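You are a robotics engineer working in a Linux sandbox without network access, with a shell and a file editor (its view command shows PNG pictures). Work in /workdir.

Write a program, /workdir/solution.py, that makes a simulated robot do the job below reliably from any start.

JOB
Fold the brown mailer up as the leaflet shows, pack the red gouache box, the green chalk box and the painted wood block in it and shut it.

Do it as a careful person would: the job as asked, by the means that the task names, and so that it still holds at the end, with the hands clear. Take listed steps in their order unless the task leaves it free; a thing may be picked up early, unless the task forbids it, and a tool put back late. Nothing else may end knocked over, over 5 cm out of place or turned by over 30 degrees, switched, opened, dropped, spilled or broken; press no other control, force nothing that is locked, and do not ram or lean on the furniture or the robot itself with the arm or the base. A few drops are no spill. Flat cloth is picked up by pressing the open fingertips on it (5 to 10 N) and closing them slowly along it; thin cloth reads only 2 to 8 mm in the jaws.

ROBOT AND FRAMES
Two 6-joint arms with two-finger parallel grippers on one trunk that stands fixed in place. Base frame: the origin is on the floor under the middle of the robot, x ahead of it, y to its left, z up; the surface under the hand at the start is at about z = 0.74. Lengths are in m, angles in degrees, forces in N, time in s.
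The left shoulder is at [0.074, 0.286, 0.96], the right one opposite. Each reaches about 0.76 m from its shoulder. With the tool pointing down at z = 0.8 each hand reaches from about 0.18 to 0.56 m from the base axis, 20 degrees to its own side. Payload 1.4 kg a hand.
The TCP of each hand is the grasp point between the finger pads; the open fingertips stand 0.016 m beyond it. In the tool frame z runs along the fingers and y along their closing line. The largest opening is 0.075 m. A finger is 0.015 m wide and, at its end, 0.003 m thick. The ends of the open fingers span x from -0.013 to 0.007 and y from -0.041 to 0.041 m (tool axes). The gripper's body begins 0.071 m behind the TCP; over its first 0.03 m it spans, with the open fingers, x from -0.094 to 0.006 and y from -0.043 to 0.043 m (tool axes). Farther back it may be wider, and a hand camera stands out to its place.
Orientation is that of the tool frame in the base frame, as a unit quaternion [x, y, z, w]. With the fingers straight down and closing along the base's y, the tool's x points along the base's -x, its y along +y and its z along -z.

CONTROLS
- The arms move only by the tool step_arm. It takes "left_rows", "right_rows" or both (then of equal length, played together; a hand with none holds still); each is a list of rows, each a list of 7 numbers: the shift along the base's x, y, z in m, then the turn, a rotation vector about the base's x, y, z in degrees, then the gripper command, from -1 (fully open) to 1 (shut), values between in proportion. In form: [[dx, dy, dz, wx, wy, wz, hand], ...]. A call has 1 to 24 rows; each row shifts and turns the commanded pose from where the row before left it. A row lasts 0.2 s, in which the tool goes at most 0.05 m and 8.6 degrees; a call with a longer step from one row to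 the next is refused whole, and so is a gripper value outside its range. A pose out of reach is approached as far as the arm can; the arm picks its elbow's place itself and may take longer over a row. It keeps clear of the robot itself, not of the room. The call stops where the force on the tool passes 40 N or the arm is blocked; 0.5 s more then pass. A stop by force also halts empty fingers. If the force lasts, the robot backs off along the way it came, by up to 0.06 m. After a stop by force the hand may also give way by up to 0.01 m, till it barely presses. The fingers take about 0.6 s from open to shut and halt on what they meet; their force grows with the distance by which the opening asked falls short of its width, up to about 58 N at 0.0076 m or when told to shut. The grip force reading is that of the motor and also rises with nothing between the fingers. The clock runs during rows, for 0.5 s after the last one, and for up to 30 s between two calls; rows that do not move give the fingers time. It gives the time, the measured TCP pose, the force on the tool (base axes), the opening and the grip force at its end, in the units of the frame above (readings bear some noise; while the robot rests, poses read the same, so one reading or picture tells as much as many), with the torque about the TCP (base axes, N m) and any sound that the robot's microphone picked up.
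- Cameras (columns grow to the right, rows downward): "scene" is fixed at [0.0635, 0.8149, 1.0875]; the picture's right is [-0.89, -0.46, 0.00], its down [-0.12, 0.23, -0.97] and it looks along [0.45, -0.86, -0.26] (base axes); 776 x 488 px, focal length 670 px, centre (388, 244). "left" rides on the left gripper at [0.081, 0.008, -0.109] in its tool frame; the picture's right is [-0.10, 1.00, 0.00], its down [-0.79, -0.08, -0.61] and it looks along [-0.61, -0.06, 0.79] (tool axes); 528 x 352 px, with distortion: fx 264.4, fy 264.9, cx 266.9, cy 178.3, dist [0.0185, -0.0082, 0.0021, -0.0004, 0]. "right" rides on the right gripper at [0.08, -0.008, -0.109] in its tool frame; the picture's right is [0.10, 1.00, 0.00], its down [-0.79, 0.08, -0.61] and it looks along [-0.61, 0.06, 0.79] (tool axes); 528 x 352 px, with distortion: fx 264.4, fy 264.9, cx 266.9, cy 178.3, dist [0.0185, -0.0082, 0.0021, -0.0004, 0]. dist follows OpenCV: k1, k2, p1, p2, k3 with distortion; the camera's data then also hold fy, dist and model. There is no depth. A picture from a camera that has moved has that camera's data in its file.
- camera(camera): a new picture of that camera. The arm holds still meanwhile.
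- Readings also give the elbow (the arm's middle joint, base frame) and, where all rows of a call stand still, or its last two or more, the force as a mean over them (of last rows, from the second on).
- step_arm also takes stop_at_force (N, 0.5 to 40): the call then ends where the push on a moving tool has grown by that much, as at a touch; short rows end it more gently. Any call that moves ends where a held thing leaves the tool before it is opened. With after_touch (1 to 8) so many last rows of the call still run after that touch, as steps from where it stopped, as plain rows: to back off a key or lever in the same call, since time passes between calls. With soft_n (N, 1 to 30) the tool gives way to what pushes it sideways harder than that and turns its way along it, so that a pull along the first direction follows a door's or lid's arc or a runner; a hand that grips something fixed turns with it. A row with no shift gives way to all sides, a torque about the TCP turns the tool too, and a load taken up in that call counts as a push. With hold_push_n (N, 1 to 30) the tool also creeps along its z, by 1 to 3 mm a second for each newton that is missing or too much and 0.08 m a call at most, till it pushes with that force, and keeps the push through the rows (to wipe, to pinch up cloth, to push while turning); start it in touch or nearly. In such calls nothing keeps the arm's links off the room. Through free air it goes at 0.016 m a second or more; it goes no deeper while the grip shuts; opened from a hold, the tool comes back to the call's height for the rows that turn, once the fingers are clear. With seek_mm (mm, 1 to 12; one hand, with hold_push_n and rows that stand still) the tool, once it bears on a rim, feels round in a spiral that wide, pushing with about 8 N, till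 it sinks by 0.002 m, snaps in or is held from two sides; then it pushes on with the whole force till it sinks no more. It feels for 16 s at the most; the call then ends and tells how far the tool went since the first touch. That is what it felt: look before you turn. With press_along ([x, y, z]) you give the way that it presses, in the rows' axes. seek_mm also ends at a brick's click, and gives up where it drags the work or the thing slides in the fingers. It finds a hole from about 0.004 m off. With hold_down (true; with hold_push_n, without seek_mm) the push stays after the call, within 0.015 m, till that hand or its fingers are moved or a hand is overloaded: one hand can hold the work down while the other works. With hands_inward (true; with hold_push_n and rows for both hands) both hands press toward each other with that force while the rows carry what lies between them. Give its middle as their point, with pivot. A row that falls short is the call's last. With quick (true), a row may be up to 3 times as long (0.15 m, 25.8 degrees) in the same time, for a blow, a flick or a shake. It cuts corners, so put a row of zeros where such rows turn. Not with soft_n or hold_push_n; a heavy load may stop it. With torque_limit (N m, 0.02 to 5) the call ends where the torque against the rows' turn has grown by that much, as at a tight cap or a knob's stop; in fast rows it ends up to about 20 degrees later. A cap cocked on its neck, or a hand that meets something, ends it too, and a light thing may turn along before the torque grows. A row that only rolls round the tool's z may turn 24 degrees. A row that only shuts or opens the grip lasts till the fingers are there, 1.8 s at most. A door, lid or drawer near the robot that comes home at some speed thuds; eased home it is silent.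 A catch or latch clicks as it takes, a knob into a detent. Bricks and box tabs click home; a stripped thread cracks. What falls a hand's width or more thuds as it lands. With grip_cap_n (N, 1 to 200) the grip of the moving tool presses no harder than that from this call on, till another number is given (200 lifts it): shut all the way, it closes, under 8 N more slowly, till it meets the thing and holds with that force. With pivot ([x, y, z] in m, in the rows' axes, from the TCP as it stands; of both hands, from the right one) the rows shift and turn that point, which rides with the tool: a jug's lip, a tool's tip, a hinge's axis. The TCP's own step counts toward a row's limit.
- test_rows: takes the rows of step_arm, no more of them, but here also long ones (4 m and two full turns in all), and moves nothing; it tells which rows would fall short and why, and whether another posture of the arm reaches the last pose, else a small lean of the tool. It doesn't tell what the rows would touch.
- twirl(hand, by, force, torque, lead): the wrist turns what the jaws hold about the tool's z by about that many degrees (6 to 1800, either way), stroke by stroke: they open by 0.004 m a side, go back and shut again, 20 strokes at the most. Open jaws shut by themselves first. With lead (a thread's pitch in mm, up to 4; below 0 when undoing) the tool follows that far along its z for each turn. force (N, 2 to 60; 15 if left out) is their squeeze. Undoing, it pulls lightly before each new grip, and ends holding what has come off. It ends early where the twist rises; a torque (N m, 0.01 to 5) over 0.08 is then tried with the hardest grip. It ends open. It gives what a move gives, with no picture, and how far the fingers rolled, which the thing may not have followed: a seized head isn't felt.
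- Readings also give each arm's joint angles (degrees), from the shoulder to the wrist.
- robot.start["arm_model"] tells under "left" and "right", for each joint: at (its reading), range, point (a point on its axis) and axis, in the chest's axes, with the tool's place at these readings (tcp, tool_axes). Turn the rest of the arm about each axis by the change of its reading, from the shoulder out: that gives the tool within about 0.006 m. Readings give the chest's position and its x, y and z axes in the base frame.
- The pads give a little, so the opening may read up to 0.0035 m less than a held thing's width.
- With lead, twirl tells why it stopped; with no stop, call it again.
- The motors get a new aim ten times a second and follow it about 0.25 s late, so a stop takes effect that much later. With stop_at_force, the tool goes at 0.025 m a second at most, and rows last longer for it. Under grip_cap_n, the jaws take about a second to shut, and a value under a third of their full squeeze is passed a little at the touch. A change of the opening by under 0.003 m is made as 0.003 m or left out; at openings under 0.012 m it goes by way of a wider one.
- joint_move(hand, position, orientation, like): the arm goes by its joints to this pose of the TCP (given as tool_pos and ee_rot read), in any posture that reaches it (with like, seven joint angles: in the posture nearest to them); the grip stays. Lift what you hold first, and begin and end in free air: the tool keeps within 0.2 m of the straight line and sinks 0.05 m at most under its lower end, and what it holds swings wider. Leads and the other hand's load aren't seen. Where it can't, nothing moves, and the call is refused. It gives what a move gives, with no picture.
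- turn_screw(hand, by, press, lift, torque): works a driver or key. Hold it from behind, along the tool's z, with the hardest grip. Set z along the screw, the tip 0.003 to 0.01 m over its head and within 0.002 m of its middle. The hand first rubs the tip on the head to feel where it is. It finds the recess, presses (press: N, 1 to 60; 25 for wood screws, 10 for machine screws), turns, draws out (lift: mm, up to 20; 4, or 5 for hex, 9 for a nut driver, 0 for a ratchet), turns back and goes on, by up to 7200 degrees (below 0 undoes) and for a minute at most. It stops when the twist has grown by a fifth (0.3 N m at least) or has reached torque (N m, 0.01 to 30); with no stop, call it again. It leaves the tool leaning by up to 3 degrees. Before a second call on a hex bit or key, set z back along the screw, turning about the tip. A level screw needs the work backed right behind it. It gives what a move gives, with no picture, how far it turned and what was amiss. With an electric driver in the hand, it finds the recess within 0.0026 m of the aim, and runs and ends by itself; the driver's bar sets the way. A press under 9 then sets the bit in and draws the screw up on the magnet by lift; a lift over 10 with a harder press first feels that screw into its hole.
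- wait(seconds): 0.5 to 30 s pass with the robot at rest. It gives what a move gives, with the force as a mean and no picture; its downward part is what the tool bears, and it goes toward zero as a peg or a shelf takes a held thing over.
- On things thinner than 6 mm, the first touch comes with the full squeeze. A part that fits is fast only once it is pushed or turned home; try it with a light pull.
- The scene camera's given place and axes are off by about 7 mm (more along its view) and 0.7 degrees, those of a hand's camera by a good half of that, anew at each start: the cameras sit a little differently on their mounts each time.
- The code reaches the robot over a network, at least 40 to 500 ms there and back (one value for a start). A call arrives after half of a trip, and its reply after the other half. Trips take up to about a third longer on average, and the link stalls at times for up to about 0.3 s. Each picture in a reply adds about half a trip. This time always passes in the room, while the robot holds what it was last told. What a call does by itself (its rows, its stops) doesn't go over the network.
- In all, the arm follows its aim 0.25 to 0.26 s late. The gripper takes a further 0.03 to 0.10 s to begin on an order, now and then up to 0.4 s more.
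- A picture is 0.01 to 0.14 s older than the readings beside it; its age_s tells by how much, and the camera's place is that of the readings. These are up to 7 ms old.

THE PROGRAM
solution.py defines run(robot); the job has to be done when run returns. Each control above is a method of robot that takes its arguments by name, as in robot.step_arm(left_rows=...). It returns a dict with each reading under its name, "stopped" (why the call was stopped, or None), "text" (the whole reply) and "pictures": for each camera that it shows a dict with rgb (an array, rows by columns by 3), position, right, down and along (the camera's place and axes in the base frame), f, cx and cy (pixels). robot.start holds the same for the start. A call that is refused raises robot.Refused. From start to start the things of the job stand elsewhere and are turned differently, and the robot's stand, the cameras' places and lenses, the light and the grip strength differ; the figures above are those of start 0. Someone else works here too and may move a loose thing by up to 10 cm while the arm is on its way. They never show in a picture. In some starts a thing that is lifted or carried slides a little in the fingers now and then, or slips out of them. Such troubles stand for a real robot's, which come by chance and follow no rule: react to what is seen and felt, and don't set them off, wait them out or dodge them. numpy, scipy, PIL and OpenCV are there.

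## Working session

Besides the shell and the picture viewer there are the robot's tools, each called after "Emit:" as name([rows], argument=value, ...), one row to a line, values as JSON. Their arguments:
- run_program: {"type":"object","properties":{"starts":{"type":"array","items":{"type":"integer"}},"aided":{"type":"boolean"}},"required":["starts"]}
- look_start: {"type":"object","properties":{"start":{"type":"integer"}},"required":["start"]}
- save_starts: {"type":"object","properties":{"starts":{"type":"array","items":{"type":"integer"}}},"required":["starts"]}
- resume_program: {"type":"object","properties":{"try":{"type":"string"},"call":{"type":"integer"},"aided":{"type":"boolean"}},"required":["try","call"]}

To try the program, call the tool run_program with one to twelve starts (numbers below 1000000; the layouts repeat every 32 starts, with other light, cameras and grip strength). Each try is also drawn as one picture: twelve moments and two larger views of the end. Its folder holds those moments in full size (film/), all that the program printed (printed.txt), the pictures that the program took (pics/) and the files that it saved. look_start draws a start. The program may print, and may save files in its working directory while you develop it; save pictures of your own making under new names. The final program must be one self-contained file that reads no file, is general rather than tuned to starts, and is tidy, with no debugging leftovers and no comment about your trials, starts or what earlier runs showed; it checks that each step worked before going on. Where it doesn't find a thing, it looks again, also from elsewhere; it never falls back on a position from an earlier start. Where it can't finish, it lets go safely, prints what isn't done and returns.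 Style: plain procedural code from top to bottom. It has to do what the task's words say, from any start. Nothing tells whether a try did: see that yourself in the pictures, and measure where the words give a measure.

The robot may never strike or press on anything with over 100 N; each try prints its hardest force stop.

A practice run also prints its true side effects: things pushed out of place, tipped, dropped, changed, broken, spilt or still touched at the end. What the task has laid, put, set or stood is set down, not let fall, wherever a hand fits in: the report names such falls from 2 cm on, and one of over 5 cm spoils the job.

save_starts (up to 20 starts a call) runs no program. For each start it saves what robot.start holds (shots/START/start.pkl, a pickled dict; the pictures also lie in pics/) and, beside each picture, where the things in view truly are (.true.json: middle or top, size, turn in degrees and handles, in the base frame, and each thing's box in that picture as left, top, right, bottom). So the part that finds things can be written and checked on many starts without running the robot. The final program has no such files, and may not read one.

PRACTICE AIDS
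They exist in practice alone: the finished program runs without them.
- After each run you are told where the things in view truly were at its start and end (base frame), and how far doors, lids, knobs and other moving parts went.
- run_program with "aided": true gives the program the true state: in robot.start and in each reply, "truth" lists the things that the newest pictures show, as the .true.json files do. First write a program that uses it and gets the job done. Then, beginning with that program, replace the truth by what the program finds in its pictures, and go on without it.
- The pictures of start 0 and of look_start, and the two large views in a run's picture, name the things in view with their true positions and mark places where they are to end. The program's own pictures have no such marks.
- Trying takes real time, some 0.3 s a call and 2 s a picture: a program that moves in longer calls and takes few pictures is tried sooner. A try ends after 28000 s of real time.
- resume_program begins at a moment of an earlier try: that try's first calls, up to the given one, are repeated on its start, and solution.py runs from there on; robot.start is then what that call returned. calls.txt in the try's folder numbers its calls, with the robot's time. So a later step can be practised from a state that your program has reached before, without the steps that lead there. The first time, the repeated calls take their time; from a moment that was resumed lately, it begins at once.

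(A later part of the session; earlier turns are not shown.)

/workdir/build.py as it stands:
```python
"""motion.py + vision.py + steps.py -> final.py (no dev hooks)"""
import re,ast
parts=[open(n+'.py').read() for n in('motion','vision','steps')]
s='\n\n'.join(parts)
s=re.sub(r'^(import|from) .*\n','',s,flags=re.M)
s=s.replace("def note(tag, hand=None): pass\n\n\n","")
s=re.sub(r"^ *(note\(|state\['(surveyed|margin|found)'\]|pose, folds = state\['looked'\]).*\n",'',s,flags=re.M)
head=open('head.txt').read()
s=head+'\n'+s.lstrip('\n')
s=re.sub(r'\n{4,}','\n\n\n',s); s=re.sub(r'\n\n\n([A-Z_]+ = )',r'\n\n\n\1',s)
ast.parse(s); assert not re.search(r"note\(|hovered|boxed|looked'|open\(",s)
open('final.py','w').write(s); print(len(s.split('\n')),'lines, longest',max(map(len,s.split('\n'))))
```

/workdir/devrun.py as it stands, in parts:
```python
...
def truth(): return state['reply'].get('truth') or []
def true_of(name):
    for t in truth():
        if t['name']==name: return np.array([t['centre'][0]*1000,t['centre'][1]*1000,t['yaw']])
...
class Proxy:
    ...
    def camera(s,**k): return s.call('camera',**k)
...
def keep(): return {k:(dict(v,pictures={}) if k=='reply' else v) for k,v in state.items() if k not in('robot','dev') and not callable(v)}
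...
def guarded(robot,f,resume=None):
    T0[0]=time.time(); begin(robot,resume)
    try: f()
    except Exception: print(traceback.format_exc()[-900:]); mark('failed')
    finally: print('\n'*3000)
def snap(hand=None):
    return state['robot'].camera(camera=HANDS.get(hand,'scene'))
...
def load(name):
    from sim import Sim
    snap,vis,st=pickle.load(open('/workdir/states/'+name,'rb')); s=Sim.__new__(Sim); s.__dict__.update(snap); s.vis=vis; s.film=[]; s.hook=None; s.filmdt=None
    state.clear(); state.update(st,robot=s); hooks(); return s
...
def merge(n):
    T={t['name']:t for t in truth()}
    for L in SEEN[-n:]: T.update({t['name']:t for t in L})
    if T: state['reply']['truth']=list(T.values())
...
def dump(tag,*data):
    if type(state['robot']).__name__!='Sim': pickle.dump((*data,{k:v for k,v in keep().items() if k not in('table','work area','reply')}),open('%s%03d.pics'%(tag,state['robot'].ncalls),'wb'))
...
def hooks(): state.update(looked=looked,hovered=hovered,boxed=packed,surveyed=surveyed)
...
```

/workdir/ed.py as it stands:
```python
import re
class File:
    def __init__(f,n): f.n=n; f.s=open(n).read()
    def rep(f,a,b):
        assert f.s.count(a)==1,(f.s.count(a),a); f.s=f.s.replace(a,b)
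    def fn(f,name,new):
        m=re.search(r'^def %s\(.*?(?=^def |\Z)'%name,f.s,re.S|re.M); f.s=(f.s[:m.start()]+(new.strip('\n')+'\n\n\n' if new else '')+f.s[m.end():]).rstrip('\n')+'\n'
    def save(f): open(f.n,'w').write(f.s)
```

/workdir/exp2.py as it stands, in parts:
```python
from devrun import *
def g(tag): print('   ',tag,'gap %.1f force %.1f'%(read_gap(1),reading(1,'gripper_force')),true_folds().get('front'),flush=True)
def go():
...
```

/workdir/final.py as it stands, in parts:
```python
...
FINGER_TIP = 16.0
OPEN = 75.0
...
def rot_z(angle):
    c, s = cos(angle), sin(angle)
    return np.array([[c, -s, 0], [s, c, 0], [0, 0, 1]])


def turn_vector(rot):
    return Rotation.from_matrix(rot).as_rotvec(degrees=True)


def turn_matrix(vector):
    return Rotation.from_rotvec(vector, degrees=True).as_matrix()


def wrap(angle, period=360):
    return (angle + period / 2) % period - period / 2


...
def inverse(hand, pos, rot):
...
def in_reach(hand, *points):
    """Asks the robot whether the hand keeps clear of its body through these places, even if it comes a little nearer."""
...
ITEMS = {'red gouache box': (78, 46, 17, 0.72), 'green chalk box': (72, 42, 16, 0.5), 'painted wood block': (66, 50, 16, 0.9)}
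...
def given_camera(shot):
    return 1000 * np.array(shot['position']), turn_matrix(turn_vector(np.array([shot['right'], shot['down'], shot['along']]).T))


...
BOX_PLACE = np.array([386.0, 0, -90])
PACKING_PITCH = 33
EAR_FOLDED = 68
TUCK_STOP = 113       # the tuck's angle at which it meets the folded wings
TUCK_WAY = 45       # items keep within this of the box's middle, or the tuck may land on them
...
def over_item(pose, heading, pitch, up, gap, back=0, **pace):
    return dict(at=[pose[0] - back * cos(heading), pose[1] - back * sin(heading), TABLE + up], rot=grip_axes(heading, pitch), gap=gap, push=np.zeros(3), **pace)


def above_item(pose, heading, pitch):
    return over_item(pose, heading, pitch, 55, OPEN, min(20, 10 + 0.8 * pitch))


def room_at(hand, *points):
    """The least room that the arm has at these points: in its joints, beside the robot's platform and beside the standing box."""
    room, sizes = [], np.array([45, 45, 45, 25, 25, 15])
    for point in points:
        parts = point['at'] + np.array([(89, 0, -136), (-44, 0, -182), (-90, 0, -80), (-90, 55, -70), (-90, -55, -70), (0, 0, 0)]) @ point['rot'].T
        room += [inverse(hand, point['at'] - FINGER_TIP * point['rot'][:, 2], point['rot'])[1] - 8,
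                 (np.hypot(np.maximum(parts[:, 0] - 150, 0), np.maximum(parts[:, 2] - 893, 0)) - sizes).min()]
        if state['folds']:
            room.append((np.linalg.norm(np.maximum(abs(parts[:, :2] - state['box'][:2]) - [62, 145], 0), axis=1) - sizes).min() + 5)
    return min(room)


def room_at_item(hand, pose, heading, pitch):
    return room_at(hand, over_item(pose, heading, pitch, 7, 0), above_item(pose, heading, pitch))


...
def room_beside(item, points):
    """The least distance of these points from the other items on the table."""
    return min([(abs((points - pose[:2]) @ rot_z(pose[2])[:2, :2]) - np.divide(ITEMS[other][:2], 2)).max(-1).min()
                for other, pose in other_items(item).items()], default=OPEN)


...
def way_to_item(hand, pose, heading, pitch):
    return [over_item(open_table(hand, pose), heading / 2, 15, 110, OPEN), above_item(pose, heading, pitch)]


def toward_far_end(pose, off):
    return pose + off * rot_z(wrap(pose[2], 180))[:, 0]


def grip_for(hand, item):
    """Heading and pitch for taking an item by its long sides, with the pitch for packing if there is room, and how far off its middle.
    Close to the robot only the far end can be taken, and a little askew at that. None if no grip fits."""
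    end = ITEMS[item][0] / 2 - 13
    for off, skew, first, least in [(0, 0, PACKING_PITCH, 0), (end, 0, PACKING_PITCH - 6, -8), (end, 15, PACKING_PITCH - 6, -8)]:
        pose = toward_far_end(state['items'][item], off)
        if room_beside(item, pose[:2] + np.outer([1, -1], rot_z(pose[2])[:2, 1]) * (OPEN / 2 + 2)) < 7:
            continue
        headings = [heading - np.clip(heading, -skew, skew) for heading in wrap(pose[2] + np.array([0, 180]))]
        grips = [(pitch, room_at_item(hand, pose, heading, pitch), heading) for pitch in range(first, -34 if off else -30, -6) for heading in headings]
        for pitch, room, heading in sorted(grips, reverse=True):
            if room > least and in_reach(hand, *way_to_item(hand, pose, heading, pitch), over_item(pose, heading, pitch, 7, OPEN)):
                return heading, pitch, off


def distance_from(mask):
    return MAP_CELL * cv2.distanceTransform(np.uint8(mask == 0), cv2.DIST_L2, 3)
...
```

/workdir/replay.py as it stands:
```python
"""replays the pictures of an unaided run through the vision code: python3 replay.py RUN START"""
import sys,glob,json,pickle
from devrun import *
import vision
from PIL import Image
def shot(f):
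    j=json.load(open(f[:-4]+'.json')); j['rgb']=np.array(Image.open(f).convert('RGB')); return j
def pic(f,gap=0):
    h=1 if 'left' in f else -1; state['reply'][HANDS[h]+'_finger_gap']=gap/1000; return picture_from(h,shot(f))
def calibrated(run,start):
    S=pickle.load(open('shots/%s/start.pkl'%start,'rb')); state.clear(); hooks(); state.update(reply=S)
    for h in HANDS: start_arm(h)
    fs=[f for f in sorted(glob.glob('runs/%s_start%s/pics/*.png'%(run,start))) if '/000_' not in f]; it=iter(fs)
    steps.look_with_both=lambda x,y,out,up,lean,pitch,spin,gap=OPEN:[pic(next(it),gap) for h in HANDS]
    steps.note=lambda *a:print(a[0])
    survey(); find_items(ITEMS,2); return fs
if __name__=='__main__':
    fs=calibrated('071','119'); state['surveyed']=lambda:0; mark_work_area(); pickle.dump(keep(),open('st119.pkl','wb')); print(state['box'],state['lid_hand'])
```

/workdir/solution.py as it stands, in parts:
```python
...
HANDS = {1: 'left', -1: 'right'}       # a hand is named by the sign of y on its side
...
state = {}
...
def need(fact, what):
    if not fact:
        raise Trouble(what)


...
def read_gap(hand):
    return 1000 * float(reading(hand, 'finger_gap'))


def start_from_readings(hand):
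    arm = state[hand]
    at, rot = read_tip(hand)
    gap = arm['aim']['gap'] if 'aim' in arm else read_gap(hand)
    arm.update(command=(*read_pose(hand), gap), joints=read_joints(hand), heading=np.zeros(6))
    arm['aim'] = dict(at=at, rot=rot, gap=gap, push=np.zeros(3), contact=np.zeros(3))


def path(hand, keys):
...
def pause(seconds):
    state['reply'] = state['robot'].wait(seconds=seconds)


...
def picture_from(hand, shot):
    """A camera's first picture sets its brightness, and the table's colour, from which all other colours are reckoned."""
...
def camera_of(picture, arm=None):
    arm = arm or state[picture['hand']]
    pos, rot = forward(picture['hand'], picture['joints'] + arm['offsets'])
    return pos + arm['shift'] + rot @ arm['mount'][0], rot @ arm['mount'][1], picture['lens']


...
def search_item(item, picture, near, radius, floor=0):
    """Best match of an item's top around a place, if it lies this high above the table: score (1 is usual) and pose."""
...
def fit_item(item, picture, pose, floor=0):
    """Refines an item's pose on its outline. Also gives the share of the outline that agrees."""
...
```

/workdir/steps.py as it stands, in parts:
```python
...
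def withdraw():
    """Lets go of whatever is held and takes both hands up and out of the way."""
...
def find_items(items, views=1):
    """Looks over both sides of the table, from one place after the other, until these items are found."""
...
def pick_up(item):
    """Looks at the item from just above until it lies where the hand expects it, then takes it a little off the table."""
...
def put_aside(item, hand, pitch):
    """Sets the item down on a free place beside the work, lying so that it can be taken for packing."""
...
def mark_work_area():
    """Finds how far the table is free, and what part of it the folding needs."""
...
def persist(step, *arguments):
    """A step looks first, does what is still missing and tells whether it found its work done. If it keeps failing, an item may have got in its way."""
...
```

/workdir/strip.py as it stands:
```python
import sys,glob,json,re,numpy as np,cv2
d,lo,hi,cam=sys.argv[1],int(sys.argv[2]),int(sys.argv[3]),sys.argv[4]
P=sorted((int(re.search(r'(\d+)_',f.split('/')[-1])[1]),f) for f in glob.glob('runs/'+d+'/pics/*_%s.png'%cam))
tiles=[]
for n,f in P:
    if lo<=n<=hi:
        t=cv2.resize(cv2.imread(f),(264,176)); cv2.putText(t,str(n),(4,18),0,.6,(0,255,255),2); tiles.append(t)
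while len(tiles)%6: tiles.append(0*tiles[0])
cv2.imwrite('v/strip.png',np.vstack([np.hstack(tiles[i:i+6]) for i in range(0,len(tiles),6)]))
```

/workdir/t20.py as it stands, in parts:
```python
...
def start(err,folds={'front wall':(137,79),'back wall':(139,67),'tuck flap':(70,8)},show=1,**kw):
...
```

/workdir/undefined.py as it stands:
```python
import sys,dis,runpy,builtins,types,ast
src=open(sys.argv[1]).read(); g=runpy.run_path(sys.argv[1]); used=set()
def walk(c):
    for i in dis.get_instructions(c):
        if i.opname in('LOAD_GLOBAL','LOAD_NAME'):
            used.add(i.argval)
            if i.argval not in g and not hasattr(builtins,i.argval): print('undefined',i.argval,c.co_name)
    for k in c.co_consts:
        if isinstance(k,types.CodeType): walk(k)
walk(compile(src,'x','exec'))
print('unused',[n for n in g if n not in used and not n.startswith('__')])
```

```bash
cd /workdir && cat > mk138.py <<'E'
from replay import *
fs=calibrated('083','138'); pickle.dump({k:v for k,v in keep().items() if k!='reply'},open('st138.pkl','wb'))
E
python3 mk138.py; cat > probe138.py <<'E'
import sys; sys.path.insert(0,'/workdir')
from devrun import *
item='green chalk box'
def show(tag):
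    r=state['reply']; print(tag,'t',r['time'],'tool',r['right_tool_pos'],'joints',r['right_joint angles'],'F',r['right_contact_force'],'M',r['right_moment'],'elbow',r['right_elbow'])
def look(tag):
    show(tag); o=state['robot'].camera(camera='right'); p=picture_from(-1,o['pictures']['right'])
    s,pose=search_item(item,p,np.array([600,-260,110.]),130); fp,ag=fit_item(item,p,pose)
    print('   cam',camera_of(p)[0],'score %.2f'%s,fp,'agree %.2f'%ag,[(t['centre'],t['yaw']) for t in o.get('truth') or [] if t['name']==item])
def run(robot):
    state.clear(); hooks(); state.update(pickle.load(open('/workdir/st138.pkl','rb')),robot=robot,reply=robot.start)
    for h in HANDS: state[h].pop('aim'); start_from_readings(h)
    print(robot.start['text'][-600:])
    look('as found'); robot.camera(camera='scene'); robot.camera(camera='left')
    pause(1); look('1 s later'); pause(2); look('3 s later')
    print('\n'*3000)
E
cp probe138.py solution.py
```

```text
agree [204 229 179 186 168 179 204 209 138 126 159 159 156 199 182 196  97  71 146 210]
survey
```

Emit:
resume_program(try="083_start138", call=339, aided=true)

```text
start 138: the program ran to its end; ended at 784 s after 7 calls; force stops 0; side effects: none; picture: runs/085_start138/film.png
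truly, at the start (base frame, m): brown mailer middle [0.452, 0.107, 0.741], turned -124.0 degrees; red gouache box middle [0.439, -0.248, 0.748], turned -102.0 degrees; brown mailer inside top [0.455, 0.105, 0.743], turned -124.0 degrees; green chalk box middle [0.592, -0.261, 0.748], turned 109.0 degrees; painted wood block middle [0.431, 0.42, 0.748], turned -139.0 degrees; brown mailer right inner wall middle [0.34, -0.059, 0.741], turned to 0.0 degrees (shut 90.0, open 0.0); brown mailer front wall middle [0.377, 0.158, 0.741], turned to 0.0 degrees (shut 90.0, open 0.0); brown mailer right wall top middle [0.36, -0.028, 0.741], turned to 0.0 degrees (shut 90.0, open 0.0); brown mailer right outer wall middle [0.382, 0.003, 0.741], turned to -0.0 degrees (shut 90.0, open 0.0); brown mailer left front ear middle [0.441, 0.251, 0.741], turned to -0.0 degrees (shut 90.0, open 0.0); brown mailer right front ear middle [0.315, 0.064, 0.741], turned to -0.0 degrees (shut 90.0, open 0.0); brown mailer right back ear middle [0.463, -0.036, 0.741], turned to 0.0 degrees (shut 90.0, open 0.0); brown mailer left outer wall middle [0.522, 0.211, 0.741], turned to -0.0 degrees (shut 90.0, open 0.0); brown mailer left wall top middle [0.543, 0.243, 0.741], turned to 0.0 degrees (shut 90.0, open 0.0); brown mailer back wall middle [0.527, 0.056, 0.741], turned to -0.0 degrees (shut 90.0, open 0.0); brown mailer right lid wing middle [0.542, -0.081, 0.741], turned to 0.0 degrees (shut 90.0, open 0.0)
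truly, at the end (base frame, m): brown mailer middle [0.379, -0.009, 0.741], turned -87.0 degrees; red gouache box middle [0.38, -0.012, 0.751], turned -175.0 degrees; green chalk box middle [0.592, -0.261, 0.748], turned 109.0 degrees; painted wood block middle [0.431, 0.42, 0.748], turned -139.0 degrees; brown mailer right back ear middle [0.416, -0.095, 0.775], turned to 89.5 degrees (shut 90.0, open 0.0); brown mailer right inner wall middle [0.384, -0.093, 0.776], turned to 85.5 degrees (shut 90.0, open 0.0); brown mailer left lid wing middle [0.431, 0.099, 0.865], turned to 1.3 degrees (shut 90.0, open 0.0); brown mailer back wall middle [0.436, -0.006, 0.776], turned to 89.3 degrees (shut 90.0, open 0.0); yellow cloth middle [0.677, -0.475, 0.761], its own corners [[0.619, -0.45, 0.741], [0.649, -0.56, 0.741], [0.708, -0.565, 0.741], [0.772, -0.363, 0.741]], 27% lying open; brown mailer lid middle [0.438, -0.006, 0.865], turned to -1.2 degrees (shut 90.0, open 0.0); brown mailer left wall top middle [0.374, 0.078, 0.811], turned to 86.4 degrees (shut 90.0, open 0.0); brown mailer left outer wall middle [0.373, 0.081, 0.776], turned to 89.6 degrees (shut 90.0, open 0.0); brown mailer tuck flap middle [0.437, -0.006, 0.951], turned to 6.8 degrees (shut 90.0, open 0.0); brown mailer front wall middle [0.322, -0.013, 0.776], turned to 89.4 degrees (shut 90.0, open 0.0)
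truly, parts that move: brown mailer right inner wall turns from 90 (shut) to 0 (open) degrees: 0 at the start, 0 to 133.2 on the way, 85.5 at the end; brown mailer front wall turns from 90 (shut) to 0 (open) degrees: 0 at the start, 0 to 138.2 on the way, 89.4 at the end; brown mailer right wall top turns from 90 (shut) to 0 (open) degrees: 0 at the start, 0 to 94.1 on the way, 93.9 at the end; brown mailer right outer wall turns from 90 (shut) to 0 (open) degrees: -0 at the start, -0 to 90.4 on the way, 89.6 at the end; brown mailer left front ear turns from 90 (shut) to 0 (open) degrees: -0 at the start, -6.6 to 168.1 on the way, 89.5 at the end; brown mailer right front ear turns from 90 (shut) to 0 (open) degrees: -0 at the start, -6.6 to 172 on the way, 89.5 at the end; brown mailer right back ear turns from 90 (shut) to 0 (open) degrees: 0 at the start, -7.6 to 148.2 on the way, 89.5 at the end; brown mailer left outer wall turns from 90 (shut) to 0 (open) degrees: -0 at the start, -0.1 to 91.8 on the way, 89.6 at the end
```

```bash
cd /workdir && cp final_082.py solution.py; head -30 runs/085_start138/printed.txt; ls runs/085_start138/pics | tail -14
```

```text
angles: [-7.3, -0.2, 0.0, 110.3, 56.3, 79.9, -11.4]
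left_elbow: [0.0791, 0.3019, 1.2241]
right_tool_pos: [0.5699, -0.243, 0.7876]
right_ee_rot: [0.557, 0.78, -0.207, 0.194]
right_contact_force: [-0.8, -0.5, 0.1]
right_mean force: [-4.06, -1.0, 0.04]
right_moment: [0.03, 0.03, 0.04]
right_finger_gap: 0.0749
right_gripper_force: 0.1
right_joint angles: [12.4, 75.2, 0.0, 29.3, 78.7, 122.9, 84.4]
right_elbow: [0.3287, -0.2409, 1.028]
right joints allow a turn about the tool's z of: [30.0, 0.0]
chest position: [0.0001, -0.0001, 0.9601]
chest axes: [[1.0, 0.0, 0.0], [0.0, 1.0, 0.0], [0.0, 0.0, 1.0]]
as found t 777.5 tool [0.5699, -0.243, 0.7876] joints [12.4, 75.2, 0.0, 29.3, 78.7, 122.9, 84.4] F [-0.8, -0.5, 0.1] M [0.03, 0.03, 0.04] elbow [0.3287, -0.2409, 1.028]
   cam [ 524.8 -122.1  829.6] score 0.42 [ 545.5 -231.2   77.9] agree 0.12 [([0.592, -0.261, 0.748], 109.0)]
1 s later t 780.7 tool [0.5662, -0.2443, 0.7764] joints [12.4, 77.0, 0.0, 28.4, 79.1, 123.1, 84.5] F [5.6, 1.0, -1.1] M [0.05, 0.03, 0.03] elbow [0.331, -0.2409, 1.0202]
   cam [ 525.  -122.2  827.1] score 1.06 [ 626.9 -264.6  110. ] agree 0.62 [([0.592, -0.261, 0.748], 109.0)]
3 s later t 783.9 tool [0.5662, -0.2443, 0.7766] joints [12.4, 76.9, 0.0, 28.5, 79.1, 123.1, 84.5] F [4.5, 0.4, -1.4] M [0.02, 0.06, 0.05] elbow [0.331, -0.2409, 1.0202]
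   cam [ 525.  -122.3  827.3] score 1.07 [ 627.  -264.8  110.1] agree 0.62 [([0.592, -0.261, 0.748], 109.0)]










388_right.json
388_right.png
389_scene.json
389_scene.png
390_left.json
390_left.png
392_right.json
392_right.png
394_right.json
394_right.png
```

```bash
cd /workdir && python3 -c "
import cv2,numpy as np,json
d='runs/085_start138/pics/'
a=[cv2.imread(d+n+'.png') for n in ('388_right','392_right')]; s=cv2.resize(cv2.imread(d+'389_scene.png'),(560,352))
cv2.imwrite('v/p138.png',np.hstack(a+[s]))
for n in ('388_right','392_right','394_right'): j=json.load(open(d+n+'.json')); print({k:j[k] for k in ('position','along','right','age_s')})
"
```

```text
{'position': [0.5279, -0.1245, 0.8287], 'along': [0.2894, -0.8933, -0.3439], 'right': [0.9123, 0.3662, -0.1833], 'age_s': 0.015}
{'position': [0.5281, -0.1246, 0.8262], 'along': [0.29, -0.8934, -0.3432], 'right': [0.9127, 0.366, -0.1816], 'age_s': 0.039}
{'position': [0.5281, -0.1247, 0.8264], 'along': [0.29, -0.8935, -0.343], 'right': [0.9128, 0.3659, -0.1814], 'age_s': 0.03}
```

View /workdir/v/p138.png

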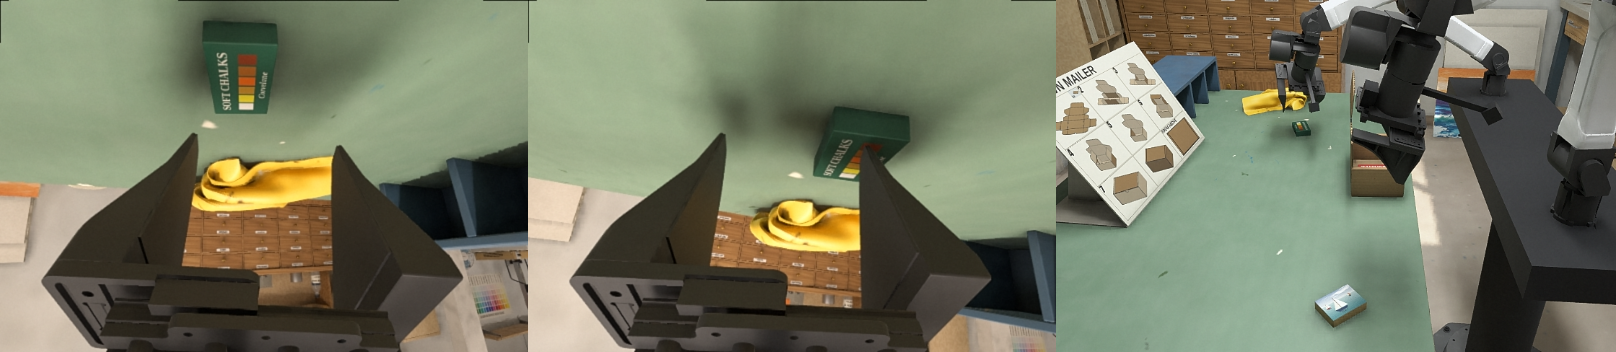

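```bash
cd /workdir && cat > stretch.py <<'E'
import glob,json,re,sys,numpy as np
from devrun import *
for d in sorted(sum((glob.glob('runs/%s_start*'%r) for r in sys.argv[1:]),[])):
    P=sorted((int(re.search(r'(\d+)_',f.split('/')[-1])[1]),f) for f in glob.glob(d+'/pics/*.json') if 'scene' not in f and 'true' not in f)
    ns={n for n,_ in P}; out=[]; count=0
    for n,f in P:
        if n-1 in ns or n+1 in ns or n==0: continue
        j=json.load(open(f)); h=1 if 'left' in f else -1
        eye,axes=given_camera(j)
        if eye[2]>945: continue
        m=np.array([[-.10*h,1,0],[-.79,-.08*h,-.61],[-.61,-.06*h,.79]]).T; rot=axes@turn_matrix(turn_vector(m)).T
        pos=eye-rot@[80.5,8*h,-109]; q,_=inverse(h,pos,rot); count+=1
        if q[2]<62: out.append('%d:%s q2=%d z=%d p=%d'%(n,HANDS[h][0],q[2],pos[2]+16*rot[2,2]-740,np.degrees(np.arcsin(-rot[2,0]))))
    print(d[5:],count,' | '.join(out[:6]),'...' if len(out)>6 else '')
E
python3 stretch.py 070 071 082 083; cat t24.py | head -30
```

```text
070_start100 5  
070_start101 8  
070_start102 6  
070_start103 5  
070_start104 7  
070_start105 5 370:r q2=58 z=54 p=32 
070_start106 10 378:r q2=27 z=24 p=33 | 387:r q2=28 z=22 p=32 | 405:r q2=58 z=48 p=13 
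070_start107 4  
070_start108 3  
070_start109 5  
070_start110 5  
070_start111 3  
071_start112 6  
071_start113 6  
071_start114 7  
071_start115 7  
071_start116 4  
071_start117 9  
071_start118 6 445:r q2=57 z=52 p=31 
071_start119 2  
071_start120 7 366:r q2=55 z=52 p=7 
071_start121 5  
082_start122 5  
082_start123 6  
082_start124 8  
082_start125 6  
082_start126 4  
082_start127 4  
082_start128 5  
082_start129 6  
082_start130 6  
082_start131 5  
082_start132 7  
082_start133 4  
083_start134 6  
083_start135 6  
083_start136 6  
083_start137 6 362:r q2=58 z=56 p=32 
083_start138 20 362:r q2=20 z=19 p=32 | 370:r q2=27 z=22 p=32 | 378:r q2=27 z=23 p=32 | 387:r q2=28 z=26 p=32 | 395:r q2=28 z=20 p=32 | 403:r q2=28 z=20 p=32 ...
083_start139 4  
083_start140 3  
083_start141 5  
083_start142 6  
083_start143 3  
083_start150 6 412:r q2=57 z=46 p=32 
083_start151 5  
from devrun import *
import json,glob
state.update(box=np.array([392,0,-90.]),folds={'front':90})
for n in range(32):
    T={}
    for f in glob.glob('shots/%d/pics/*.true.json'%n):
        d=json.load(open(f)); d=d if isinstance(d,list) else d.get('things',d)
        for t in d: T[t['name']]=t
    o=''
    for it in ITEMS:
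        if it not in T: o+=' | ?'; continue
        t=T[it]; p=np.array([t['centre'][0]*1000,t['centre'][1]*1000,t['yaw']]); h,hd,pt=grip_for(p); r=room_at_item(h,p,hd,pt)
        o+=' | %4d %4d h%4d p%3d r%3d%s'%(p[0],p[1],hd,pt,r,'!' if r<0 else ' ')
    print('%2d'%n,o)
```

```bash
cd /workdir && cat > g138d.py <<'E'
from devrun import *
state.update(pickle.load(open('st138.pkl','rb'))); state.update(box=np.array([386,0,-90.]),folds={'front':90})
h=-1
for shift in (state[h]['shift'].copy(),np.zeros(3)):
  for pose in ([598,-262,110.],[610,-260,110.]):
    pose=np.array(pose); print('shift',shift,pose)
    for heading in (-70,-55,110,95):
        o=''
        for pitch in range(33,-34,-6):
            q2=min(inverse(h,np.array(p['at'])-shift-16*p['rot'][:,2],p['rot'])[0][2] for p in (over_item(pose,heading,pitch,7,0),above_item(pose,heading,pitch)))
            o+=' %3d:%3d/%3d'%(pitch,q2,room_at_item(h,pose,heading,pitch))
        print('  %4d'%heading,o)
E
python3 g138d.py; python3 strip.py 070_start106 372 420 right
```

```text
shift [-15.2  -9.   -1.1] [ 598. -262.  110.]
   -70   33: 13/  4  27: 13/  0  21: 13/ -3  15: 13/ -9   9: 13/-16   3: 13/-24  -3: 13/-34  -9: 13/-44 -15: 13/-56 -21: 13/-68 -27: 13/-81 -33: 13/-95
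   -55   33: 51/ 13  27: 42/ 17  21: 27/ 12  15: 13/  0   9: 13/-14   3: 13/-29  -3: 13/-45  -9: 13/-62 -15: 13/-80 -21: 13/-98 -27: 13/-116 -33: 13/-134
   110   33: 13/-64  27: 13/-53  21: 13/-42  15: 13/-33   9: 13/-23   3: 13/-14  -3: 13/ -7  -9: 13/ -1 -15: 13/  3 -21: 13/  6 -27: 13/  7 -33: 13/  7
    95   33: 13/-33  27: 13/-28  21: 13/-24  15: 13/-22   9: 13/-20   3: 13/-19  -3: 13/-20  -9: 13/-22 -15: 13/-25 -21: 13/-30 -27: 13/-36 -33: 13/-43
shift [-15.2  -9.   -1.1] [ 610. -260.  110.]
   -70   33: 13/ -7  27: 13/-11  21: 13/-15  15: 13/-21   9: 13/-28   3: 13/-36  -3: 13/-45  -9: 13/-56 -15: 13/-67 -21: 13/-79 -27: 13/-92 -33: 13/-106
   -55   33: 41/ 24  27: 27/ 12  21: 13/  0  15: 13/-13   9: 13/-26   3: 13/-41  -3: 13/-57  -9: 13/-74 -15: 13/-91 -21: 13/-109 -27: 13/-127 -33: 13/-145
   110   33: 13/-75  27: 13/-64  21: 13/-54  15: 13/-45   9: 13/-35   3: 13/-26  -3: 13/-19  -9: 13/-13 -15: 13/ -8 -21: 13/ -5 -27: 13/ -3 -33: 13/ -3
    95   33: 13/-44  27: 13/-40  21: 13/-36  15: 13/-33   9: 13/-32   3: 13/-31  -3: 13/-32  -9: 13/-34 -15: 13/-37 -21: 13/-42 -27: 13/-47 -33: 13/-55
shift [0. 0. 0.] [ 598. -262.  110.]
   -70   33: 38/  4  27: 34/  0  21: 28/ -3  15: 13/ -9   9: 13/-16   3: 13/-24  -3: 13/-34  -9: 13/-44 -15: 13/-56 -21: 13/-68 -27: 13/-81 -33: 13/-95
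   -55   33: 61/ 13  27: 54/ 17  21: 45/ 12  15: 32/  0   9: 13/-14   3: 13/-29  -3: 13/-45  -9: 13/-62 -15: 13/-80 -21: 13/-98 -27: 13/-116 -33: 13/-134
   110   33: 13/-64  27: 13/-53  21: 13/-42  15: 13/-33   9: 13/-23   3: 13/-14  -3: 19/ -7  -9: 32/ -1 -15: 37/  3 -21: 40/  6 -27: 42/  7 -33: 42/  7
    95   33: 13/-33  27: 13/-28  21: 13/-24  15: 13/-22   9: 13/-20   3: 13/-19  -3: 13/-20  -9: 13/-22 -15: 13/-25 -21: 13/-30 -27: 13/-36 -33: 13/-43
shift [0. 0. 0.] [ 610. -260.  110.]
   -70   33: 17/ -7  27: 13/-11  21: 13/-15  15: 13/-21   9: 13/-28   3: 13/-36  -3: 13/-45  -9: 13/-56 -15: 13/-67 -21: 13/-79 -27: 13/-92 -33: 13/-106
   -55   33: 54/ 24  27: 46/ 12  21: 34/  0  15: 13/-13   9: 13/-26   3: 13/-41  -3: 13/-57  -9: 13/-74 -15: 13/-91 -21: 13/-109 -27: 13/-127 -33: 13/-145
   110   33: 13/-75  27: 13/-64  21: 13/-54  15: 13/-45   9: 13/-35   3: 13/-26  -3: 13/-19  -9: 13/-13 -15: 13/ -8 -21: 25/ -5 -27: 28/ -3 -33: 28/ -3
    95   33: 13/-44  27: 13/-40  21: 13/-36  15: 13/-33   9: 13/-32   3: 13/-31  -3: 13/-32  -9: 13/-34 -15: 13/-37 -21: 13/-42 -27: 13/-47 -33: 13/-55
```

```bash
cd /workdir && cmp steps.py steps_082.py && cat > p.py <<'E'
from ed import File
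f=File('steps.py')
f.rep("""        room += [inverse(hand, point['at'] - FINGER_TIP * point['rot'][:, 2], point['rot'])[1] - 8,
                 (np.hypot(np.maximum(parts[:, 0] - 150, 0), np.maximum(parts[:, 2] - 893, 0)) - sizes).min()]
""","""        q, margin = inverse(hand, point['at'] - state[hand]['shift'] - FINGER_TIP * point['rot'][:, 2], point['rot'])
        room += [margin - 8, q[2] - BENT_ELBOW, (np.hypot(np.maximum(parts[:, 0] - 150, 0), np.maximum(parts[:, 2] - 893, 0)) - sizes).min()]
""")
f.rep("PACKING_PITCH = 33\n","PACKING_PITCH = 33\nBENT_ELBOW = 46       # a straighter arm sags and is slow to settle\n")
f.fn('grip_for','''
def grip_for(hand, item):
    """Heading and pitch for taking an item by its long sides, with the pitch for packing if there is room, and how far off its middle.
    Close to the robot only the far end can be taken. There and at arm's length the hand may stand askew: the jaws then square the item.
    None if no grip fits."""
    end = ITEMS[item][0] / 2 - 13
    for off, skew, least in [(0, 0, 0), (0, 15, 0), (end, 0, -8), (end, 15, -8), (0, 25, -8)]:
        pose = toward_far_end(state['items'][item], off)
        headings = [heading - np.clip(heading, -skew, skew) for heading in wrap(pose[2] + np.array([0, 180]))]
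        pitches = range(PACKING_PITCH - 6, -34, -6) if off else range(PACKING_PITCH, -30, -6)
        for pitch, room, heading in sorted(((pitch, room_at_item(hand, pose, heading, pitch), heading) for pitch in pitches for heading in headings), reverse=True):
            fingers = pose[:2] + np.outer([1, -1], rot_z(heading)[:2, 1]) * (OPEN / 2 + 2)
            fits = room > least and room_beside(item, fingers) > 7
            if fits and in_reach(hand, *way_to_item(hand, pose, heading, pitch), over_item(pose, heading, pitch, 7, OPEN)):
                return heading, pitch, off
''')
f.save()
E
python3 p.py && python3 build.py && python3 undefined.py final.py && cat > grips.py <<'E'
import importlib,json,glob,numpy as np,collections
old,new=importlib.import_module('final_082'),importlib.import_module('final')
L=[]
for n in range(32):
    T={}
    for f in glob.glob('shots/%d/pics/*.true.json'%n):
        d=json.load(open(f)); d=d if isinstance(d,list) else d.get('things',d)
        for t in d: T[t['name']]=t
    L.append({it:np.array([T[it]['centre'][0]*1000,T[it]['centre'][1]*1000,T[it]['yaw']]) for it in old.ITEMS if it in T})
def grip(m,items,it,shift,folds):
    m.in_reach=lambda *a:True
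    m.state.update({1:dict(shift=shift),-1:dict(shift=shift)},box=np.array([386,0,-90.]),folds=folds,items=items,packed=set(list(m.ITEMS)[:list(m.ITEMS).index(it)]) if folds else set())
    h=1 if items[it][1]>0 else -1; g=m.grip_for(h,it)
    if not g: return None
    pose=m.toward_far_end(items[it],g[2]); q2=min(m.inverse(h,np.array(p['at'])-shift-16*p['rot'][:,2],p['rot'])[0][2] for p in (m.over_item(pose,*g[:2],7,0),m.above_item(pose,*g[:2])))
    return int(round(m.wrap(g[0]-items[it][2],180))),g[1],int(g[2]),int(q2)
if __name__=='__main__':
  for n,items in enumerate(L):
    for it in items:
        rows=[]
        for shift,dx in (((0,0,0),0),((-15,-9,0),15),((12,8,0),-12)):
            I=dict(items); I[it]=items[it]+[dx,0,0]
            rows.append([grip(m,I,it,np.array(shift,float),{'front':90}) for m in (old,new)])
        if any(a!=b or b is None or b[3]<50 for a,b in rows): print(n,it[:5],items[it].round(),*['| %s -> %s'%(a,b if a!=b else 'same') for a,b in rows])
E
python3 grips.py
```

```text
1637 lines, longest 180
unused ['run']
4 red g [ 335. -217.   47.] | (15, -33, 26, 150) -> same | (15, -33, 26, 143) -> (25, -21, 0, 135) | (15, -33, 26, 154) -> (15, -27, 26, 152)
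9 green [ 595. -264.  -67.] | (0, 33, 0, 47) -> same | (0, 33, 0, 13) -> (15, 33, 0, 47) | (0, 33, 0, 63) -> same
10 green [ 592. -261.  109.] | (0, 33, 0, 41) -> (15, 33, 0, 63) | (0, -21, 23, 13) -> (25, 33, 0, 55) | (0, 33, 0, 59) -> same
13 red g [ 363. -204. -156.] | (0, -21, 26, 64) -> same | (0, -15, 26, 62) -> (-15, -15, 0, 74) | (-15, -9, 26, 96) -> same
17 green [ 421. -168.  123.] | (0, -33, 23, 65) -> same | (0, -33, 23, 48) -> same | (0, -33, 23, 76) -> same
18 red g [ 241. -254.  -80.] | (0, 27, 0, 147) -> same | (0, 27, 0, 141) -> (0, 33, 0, 139) | (0, 15, 0, 153) -> (0, 21, 0, 151)
19 red g [ 306. -337.  -98.] | (0, 27, 0, 132) -> same | (0, 27, 0, 126) -> (0, 33, 0, 125) | (0, 27, 0, 136) -> (0, 21, 0, 138)
22 green [ 593. -301.  -74.] | (0, 33, 0, 44) -> (0, -21, 0, 46) | (0, -27, 0, 13) -> (25, 33, 0, 56) | (0, 33, 0, 61) -> same
23 red g [ 222. -162. -136.] | None -> same | None -> same | None -> same
23 green [ 351. -154.   -6.] | None -> (-25, -9, 0, 127) | None -> (-25, -15, 0, 123) | None -> (-25, -9, 0, 133)
24 paint [459. 414. 106.] | (0, 33, 0, 84) -> same | (0, 33, 0, 72) -> same | (0, 33, 0, 92) -> (0, 33, 0, 93)
25 green [ 492. -270.  -72.] | (0, 15, 0, 78) -> same | (0, 15, 0, 65) -> (0, 21, 0, 60) | (0, 15, 0, 87) -> same
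26 paint [ 448.  294. -103.] | (0, 21, 0, 92) -> same | (0, 21, 0, 80) -> (0, 15, 0, 84) | (0, 21, 0, 100) -> same
```

```bash
cd /workdir && sed -i 's/^BENT_ELBOW = 46 /BENT_ELBOW = 52 /' steps.py && python3 build.py && python3 grips.py && echo ---- flat && sed "s/{'front':90}/{}/" grips.py > grips0.py && python3 grips0.py
```

```text
1637 lines, longest 180
4 red g [ 335. -217.   47.] | (15, -33, 26, 150) -> same | (15, -33, 26, 143) -> (25, -21, 0, 135) | (15, -33, 26, 154) -> (15, -27, 26, 152)
9 green [ 595. -264.  -67.] | (0, 33, 0, 47) -> (15, 33, 0, 66) | (0, 33, 0, 13) -> (25, 33, 0, 57) | (0, 33, 0, 63) -> same
10 green [ 592. -261.  109.] | (0, 33, 0, 41) -> (15, 33, 0, 63) | (0, -21, 23, 13) -> (25, 33, 0, 55) | (0, 33, 0, 59) -> same
13 red g [ 363. -204. -156.] | (0, -21, 26, 64) -> same | (0, -15, 26, 62) -> (-15, -15, 0, 74) | (-15, -9, 26, 96) -> same
17 green [ 421. -168.  123.] | (0, -33, 23, 65) -> same | (0, -33, 23, 48) -> same | (0, -33, 23, 76) -> same
18 red g [ 241. -254.  -80.] | (0, 27, 0, 147) -> same | (0, 27, 0, 141) -> (0, 33, 0, 139) | (0, 15, 0, 153) -> (0, 21, 0, 151)
19 red g [ 306. -337.  -98.] | (0, 27, 0, 132) -> same | (0, 27, 0, 126) -> (0, 33, 0, 125) | (0, 27, 0, 136) -> (0, 21, 0, 138)
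22 green [ 593. -301.  -74.] | (0, 33, 0, 44) -> (15, 33, 0, 65) | (0, -27, 0, 13) -> (25, 33, 0, 56) | (0, 33, 0, 61) -> same
23 red g [ 222. -162. -136.] | None -> same | None -> same | None -> same
23 green [ 351. -154.   -6.] | None -> (-25, -9, 0, 127) | None -> (-25, -15, 0, 123) | None -> (-25, -9, 0, 133)
24 paint [459. 414. 106.] | (0, 33, 0, 84) -> same | (0, 33, 0, 72) -> same | (0, 33, 0, 92) -> (0, 33, 0, 93)
25 green [ 492. -270.  -72.] | (0, 15, 0, 78) -> same | (0, 15, 0, 65) -> (0, 21, 0, 60) | (0, 15, 0, 87) -> same
26 paint [ 448.  294. -103.] | (0, 21, 0, 92) -> same | (0, 21, 0, 80) -> (0, 15, 0, 84) | (0, 21, 0, 100) -> same
---- flat
4 green [ 448. -181.  -73.] | (0, 33, 0, 87) -> same | (0, 33, 0, 75) -> (0, 33, 0, 76) | (0, 33, 0, 96) -> same
9 green [ 595. -264.  -67.] | (0, 33, 0, 47) -> (15, 33, 0, 66) | (0, 33, 0, 13) -> (25, 33, 0, 57) | (0, 33, 0, 63) -> same
10 green [ 592. -261.  109.] | (0, 33, 0, 41) -> (15, 33, 0, 63) | (0, -21, 23, 13) -> (25, 33, 0, 55) | (0, 33, 0, 59) -> same
18 red g [ 241. -254.  -80.] | (0, 27, 0, 147) -> same | (0, 27, 0, 141) -> (0, 33, 0, 139) | (0, 15, 0, 153) -> (0, 21, 0, 151)
19 red g [ 306. -337.  -98.] | (0, 27, 0, 132) -> same | (0, 27, 0, 125) -> (0, 33, 0, 125) | (0, 27, 0, 138) -> (0, 33, 0, 137)
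22 green [ 593. -301.  -74.] | (0, 33, 0, 44) -> (15, 33, 0, 65) | (0, -27, 0, 13) -> (25, 33, 0, 56) | (0, 33, 0, 61) -> same
24 paint [459. 414. 106.] | (0, 33, 0, 84) -> same | (0, 33, 0, 72) -> same | (0, 33, 0, 92) -> (0, 33, 0, 93)
```

```bash
cd /workdir && cat > skewtest.py <<'E'
import sys; sys.path.insert(0,'/workdir')
from devrun import *
SK=[0]
def forced(hand,item):
    pose=state['items'][item]
    for heading in sorted(wrap(pose[2]+np.array([0,180])),key=abs):
        heading=heading-np.sign(heading)*SK[0]
        for pitch in (33,27,21):
            if room_at_item(hand,pose,heading,pitch)>0 and in_reach(hand,*way_to_item(hand,pose,heading,pitch),over_item(pose,heading,pitch,7,OPEN)): return heading,pitch,0
    print('   (usual grip)'); return USUAL(hand,item)
USUAL=steps.grip_for
def job():
    need(persist(survey),'survey'); find_items(ITEMS,2); mark_work_area(); steps.grip_for=forced
    for rnd,sk in enumerate((25,-25)):
      for item in ITEMS:
        SK[0]=sk; n=state['robot'].ncalls
        try:
            hand,pitch=pick_up(item); g=read_gap(hand); put_aside(item,hand,pitch); snap(hand); merge(1); t=true_of(item)
            print('RESULT',item[:5],'skew',sk,'calls',state['robot'].ncalls-n,'gap %.1f'%g,'laid',None if t is None else np.r_[t[:2]-state['items'][item][:2],wrap(t[2],180)],[x.get('tilt',0) for x in truth() if x['name']==item])
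        except Trouble as e: print('RESULT',item[:5],e); withdraw()
    withdraw()
def run(robot): guarded(robot,job)
E
cp skewtest.py solution.py
```

```text
(no output)
```

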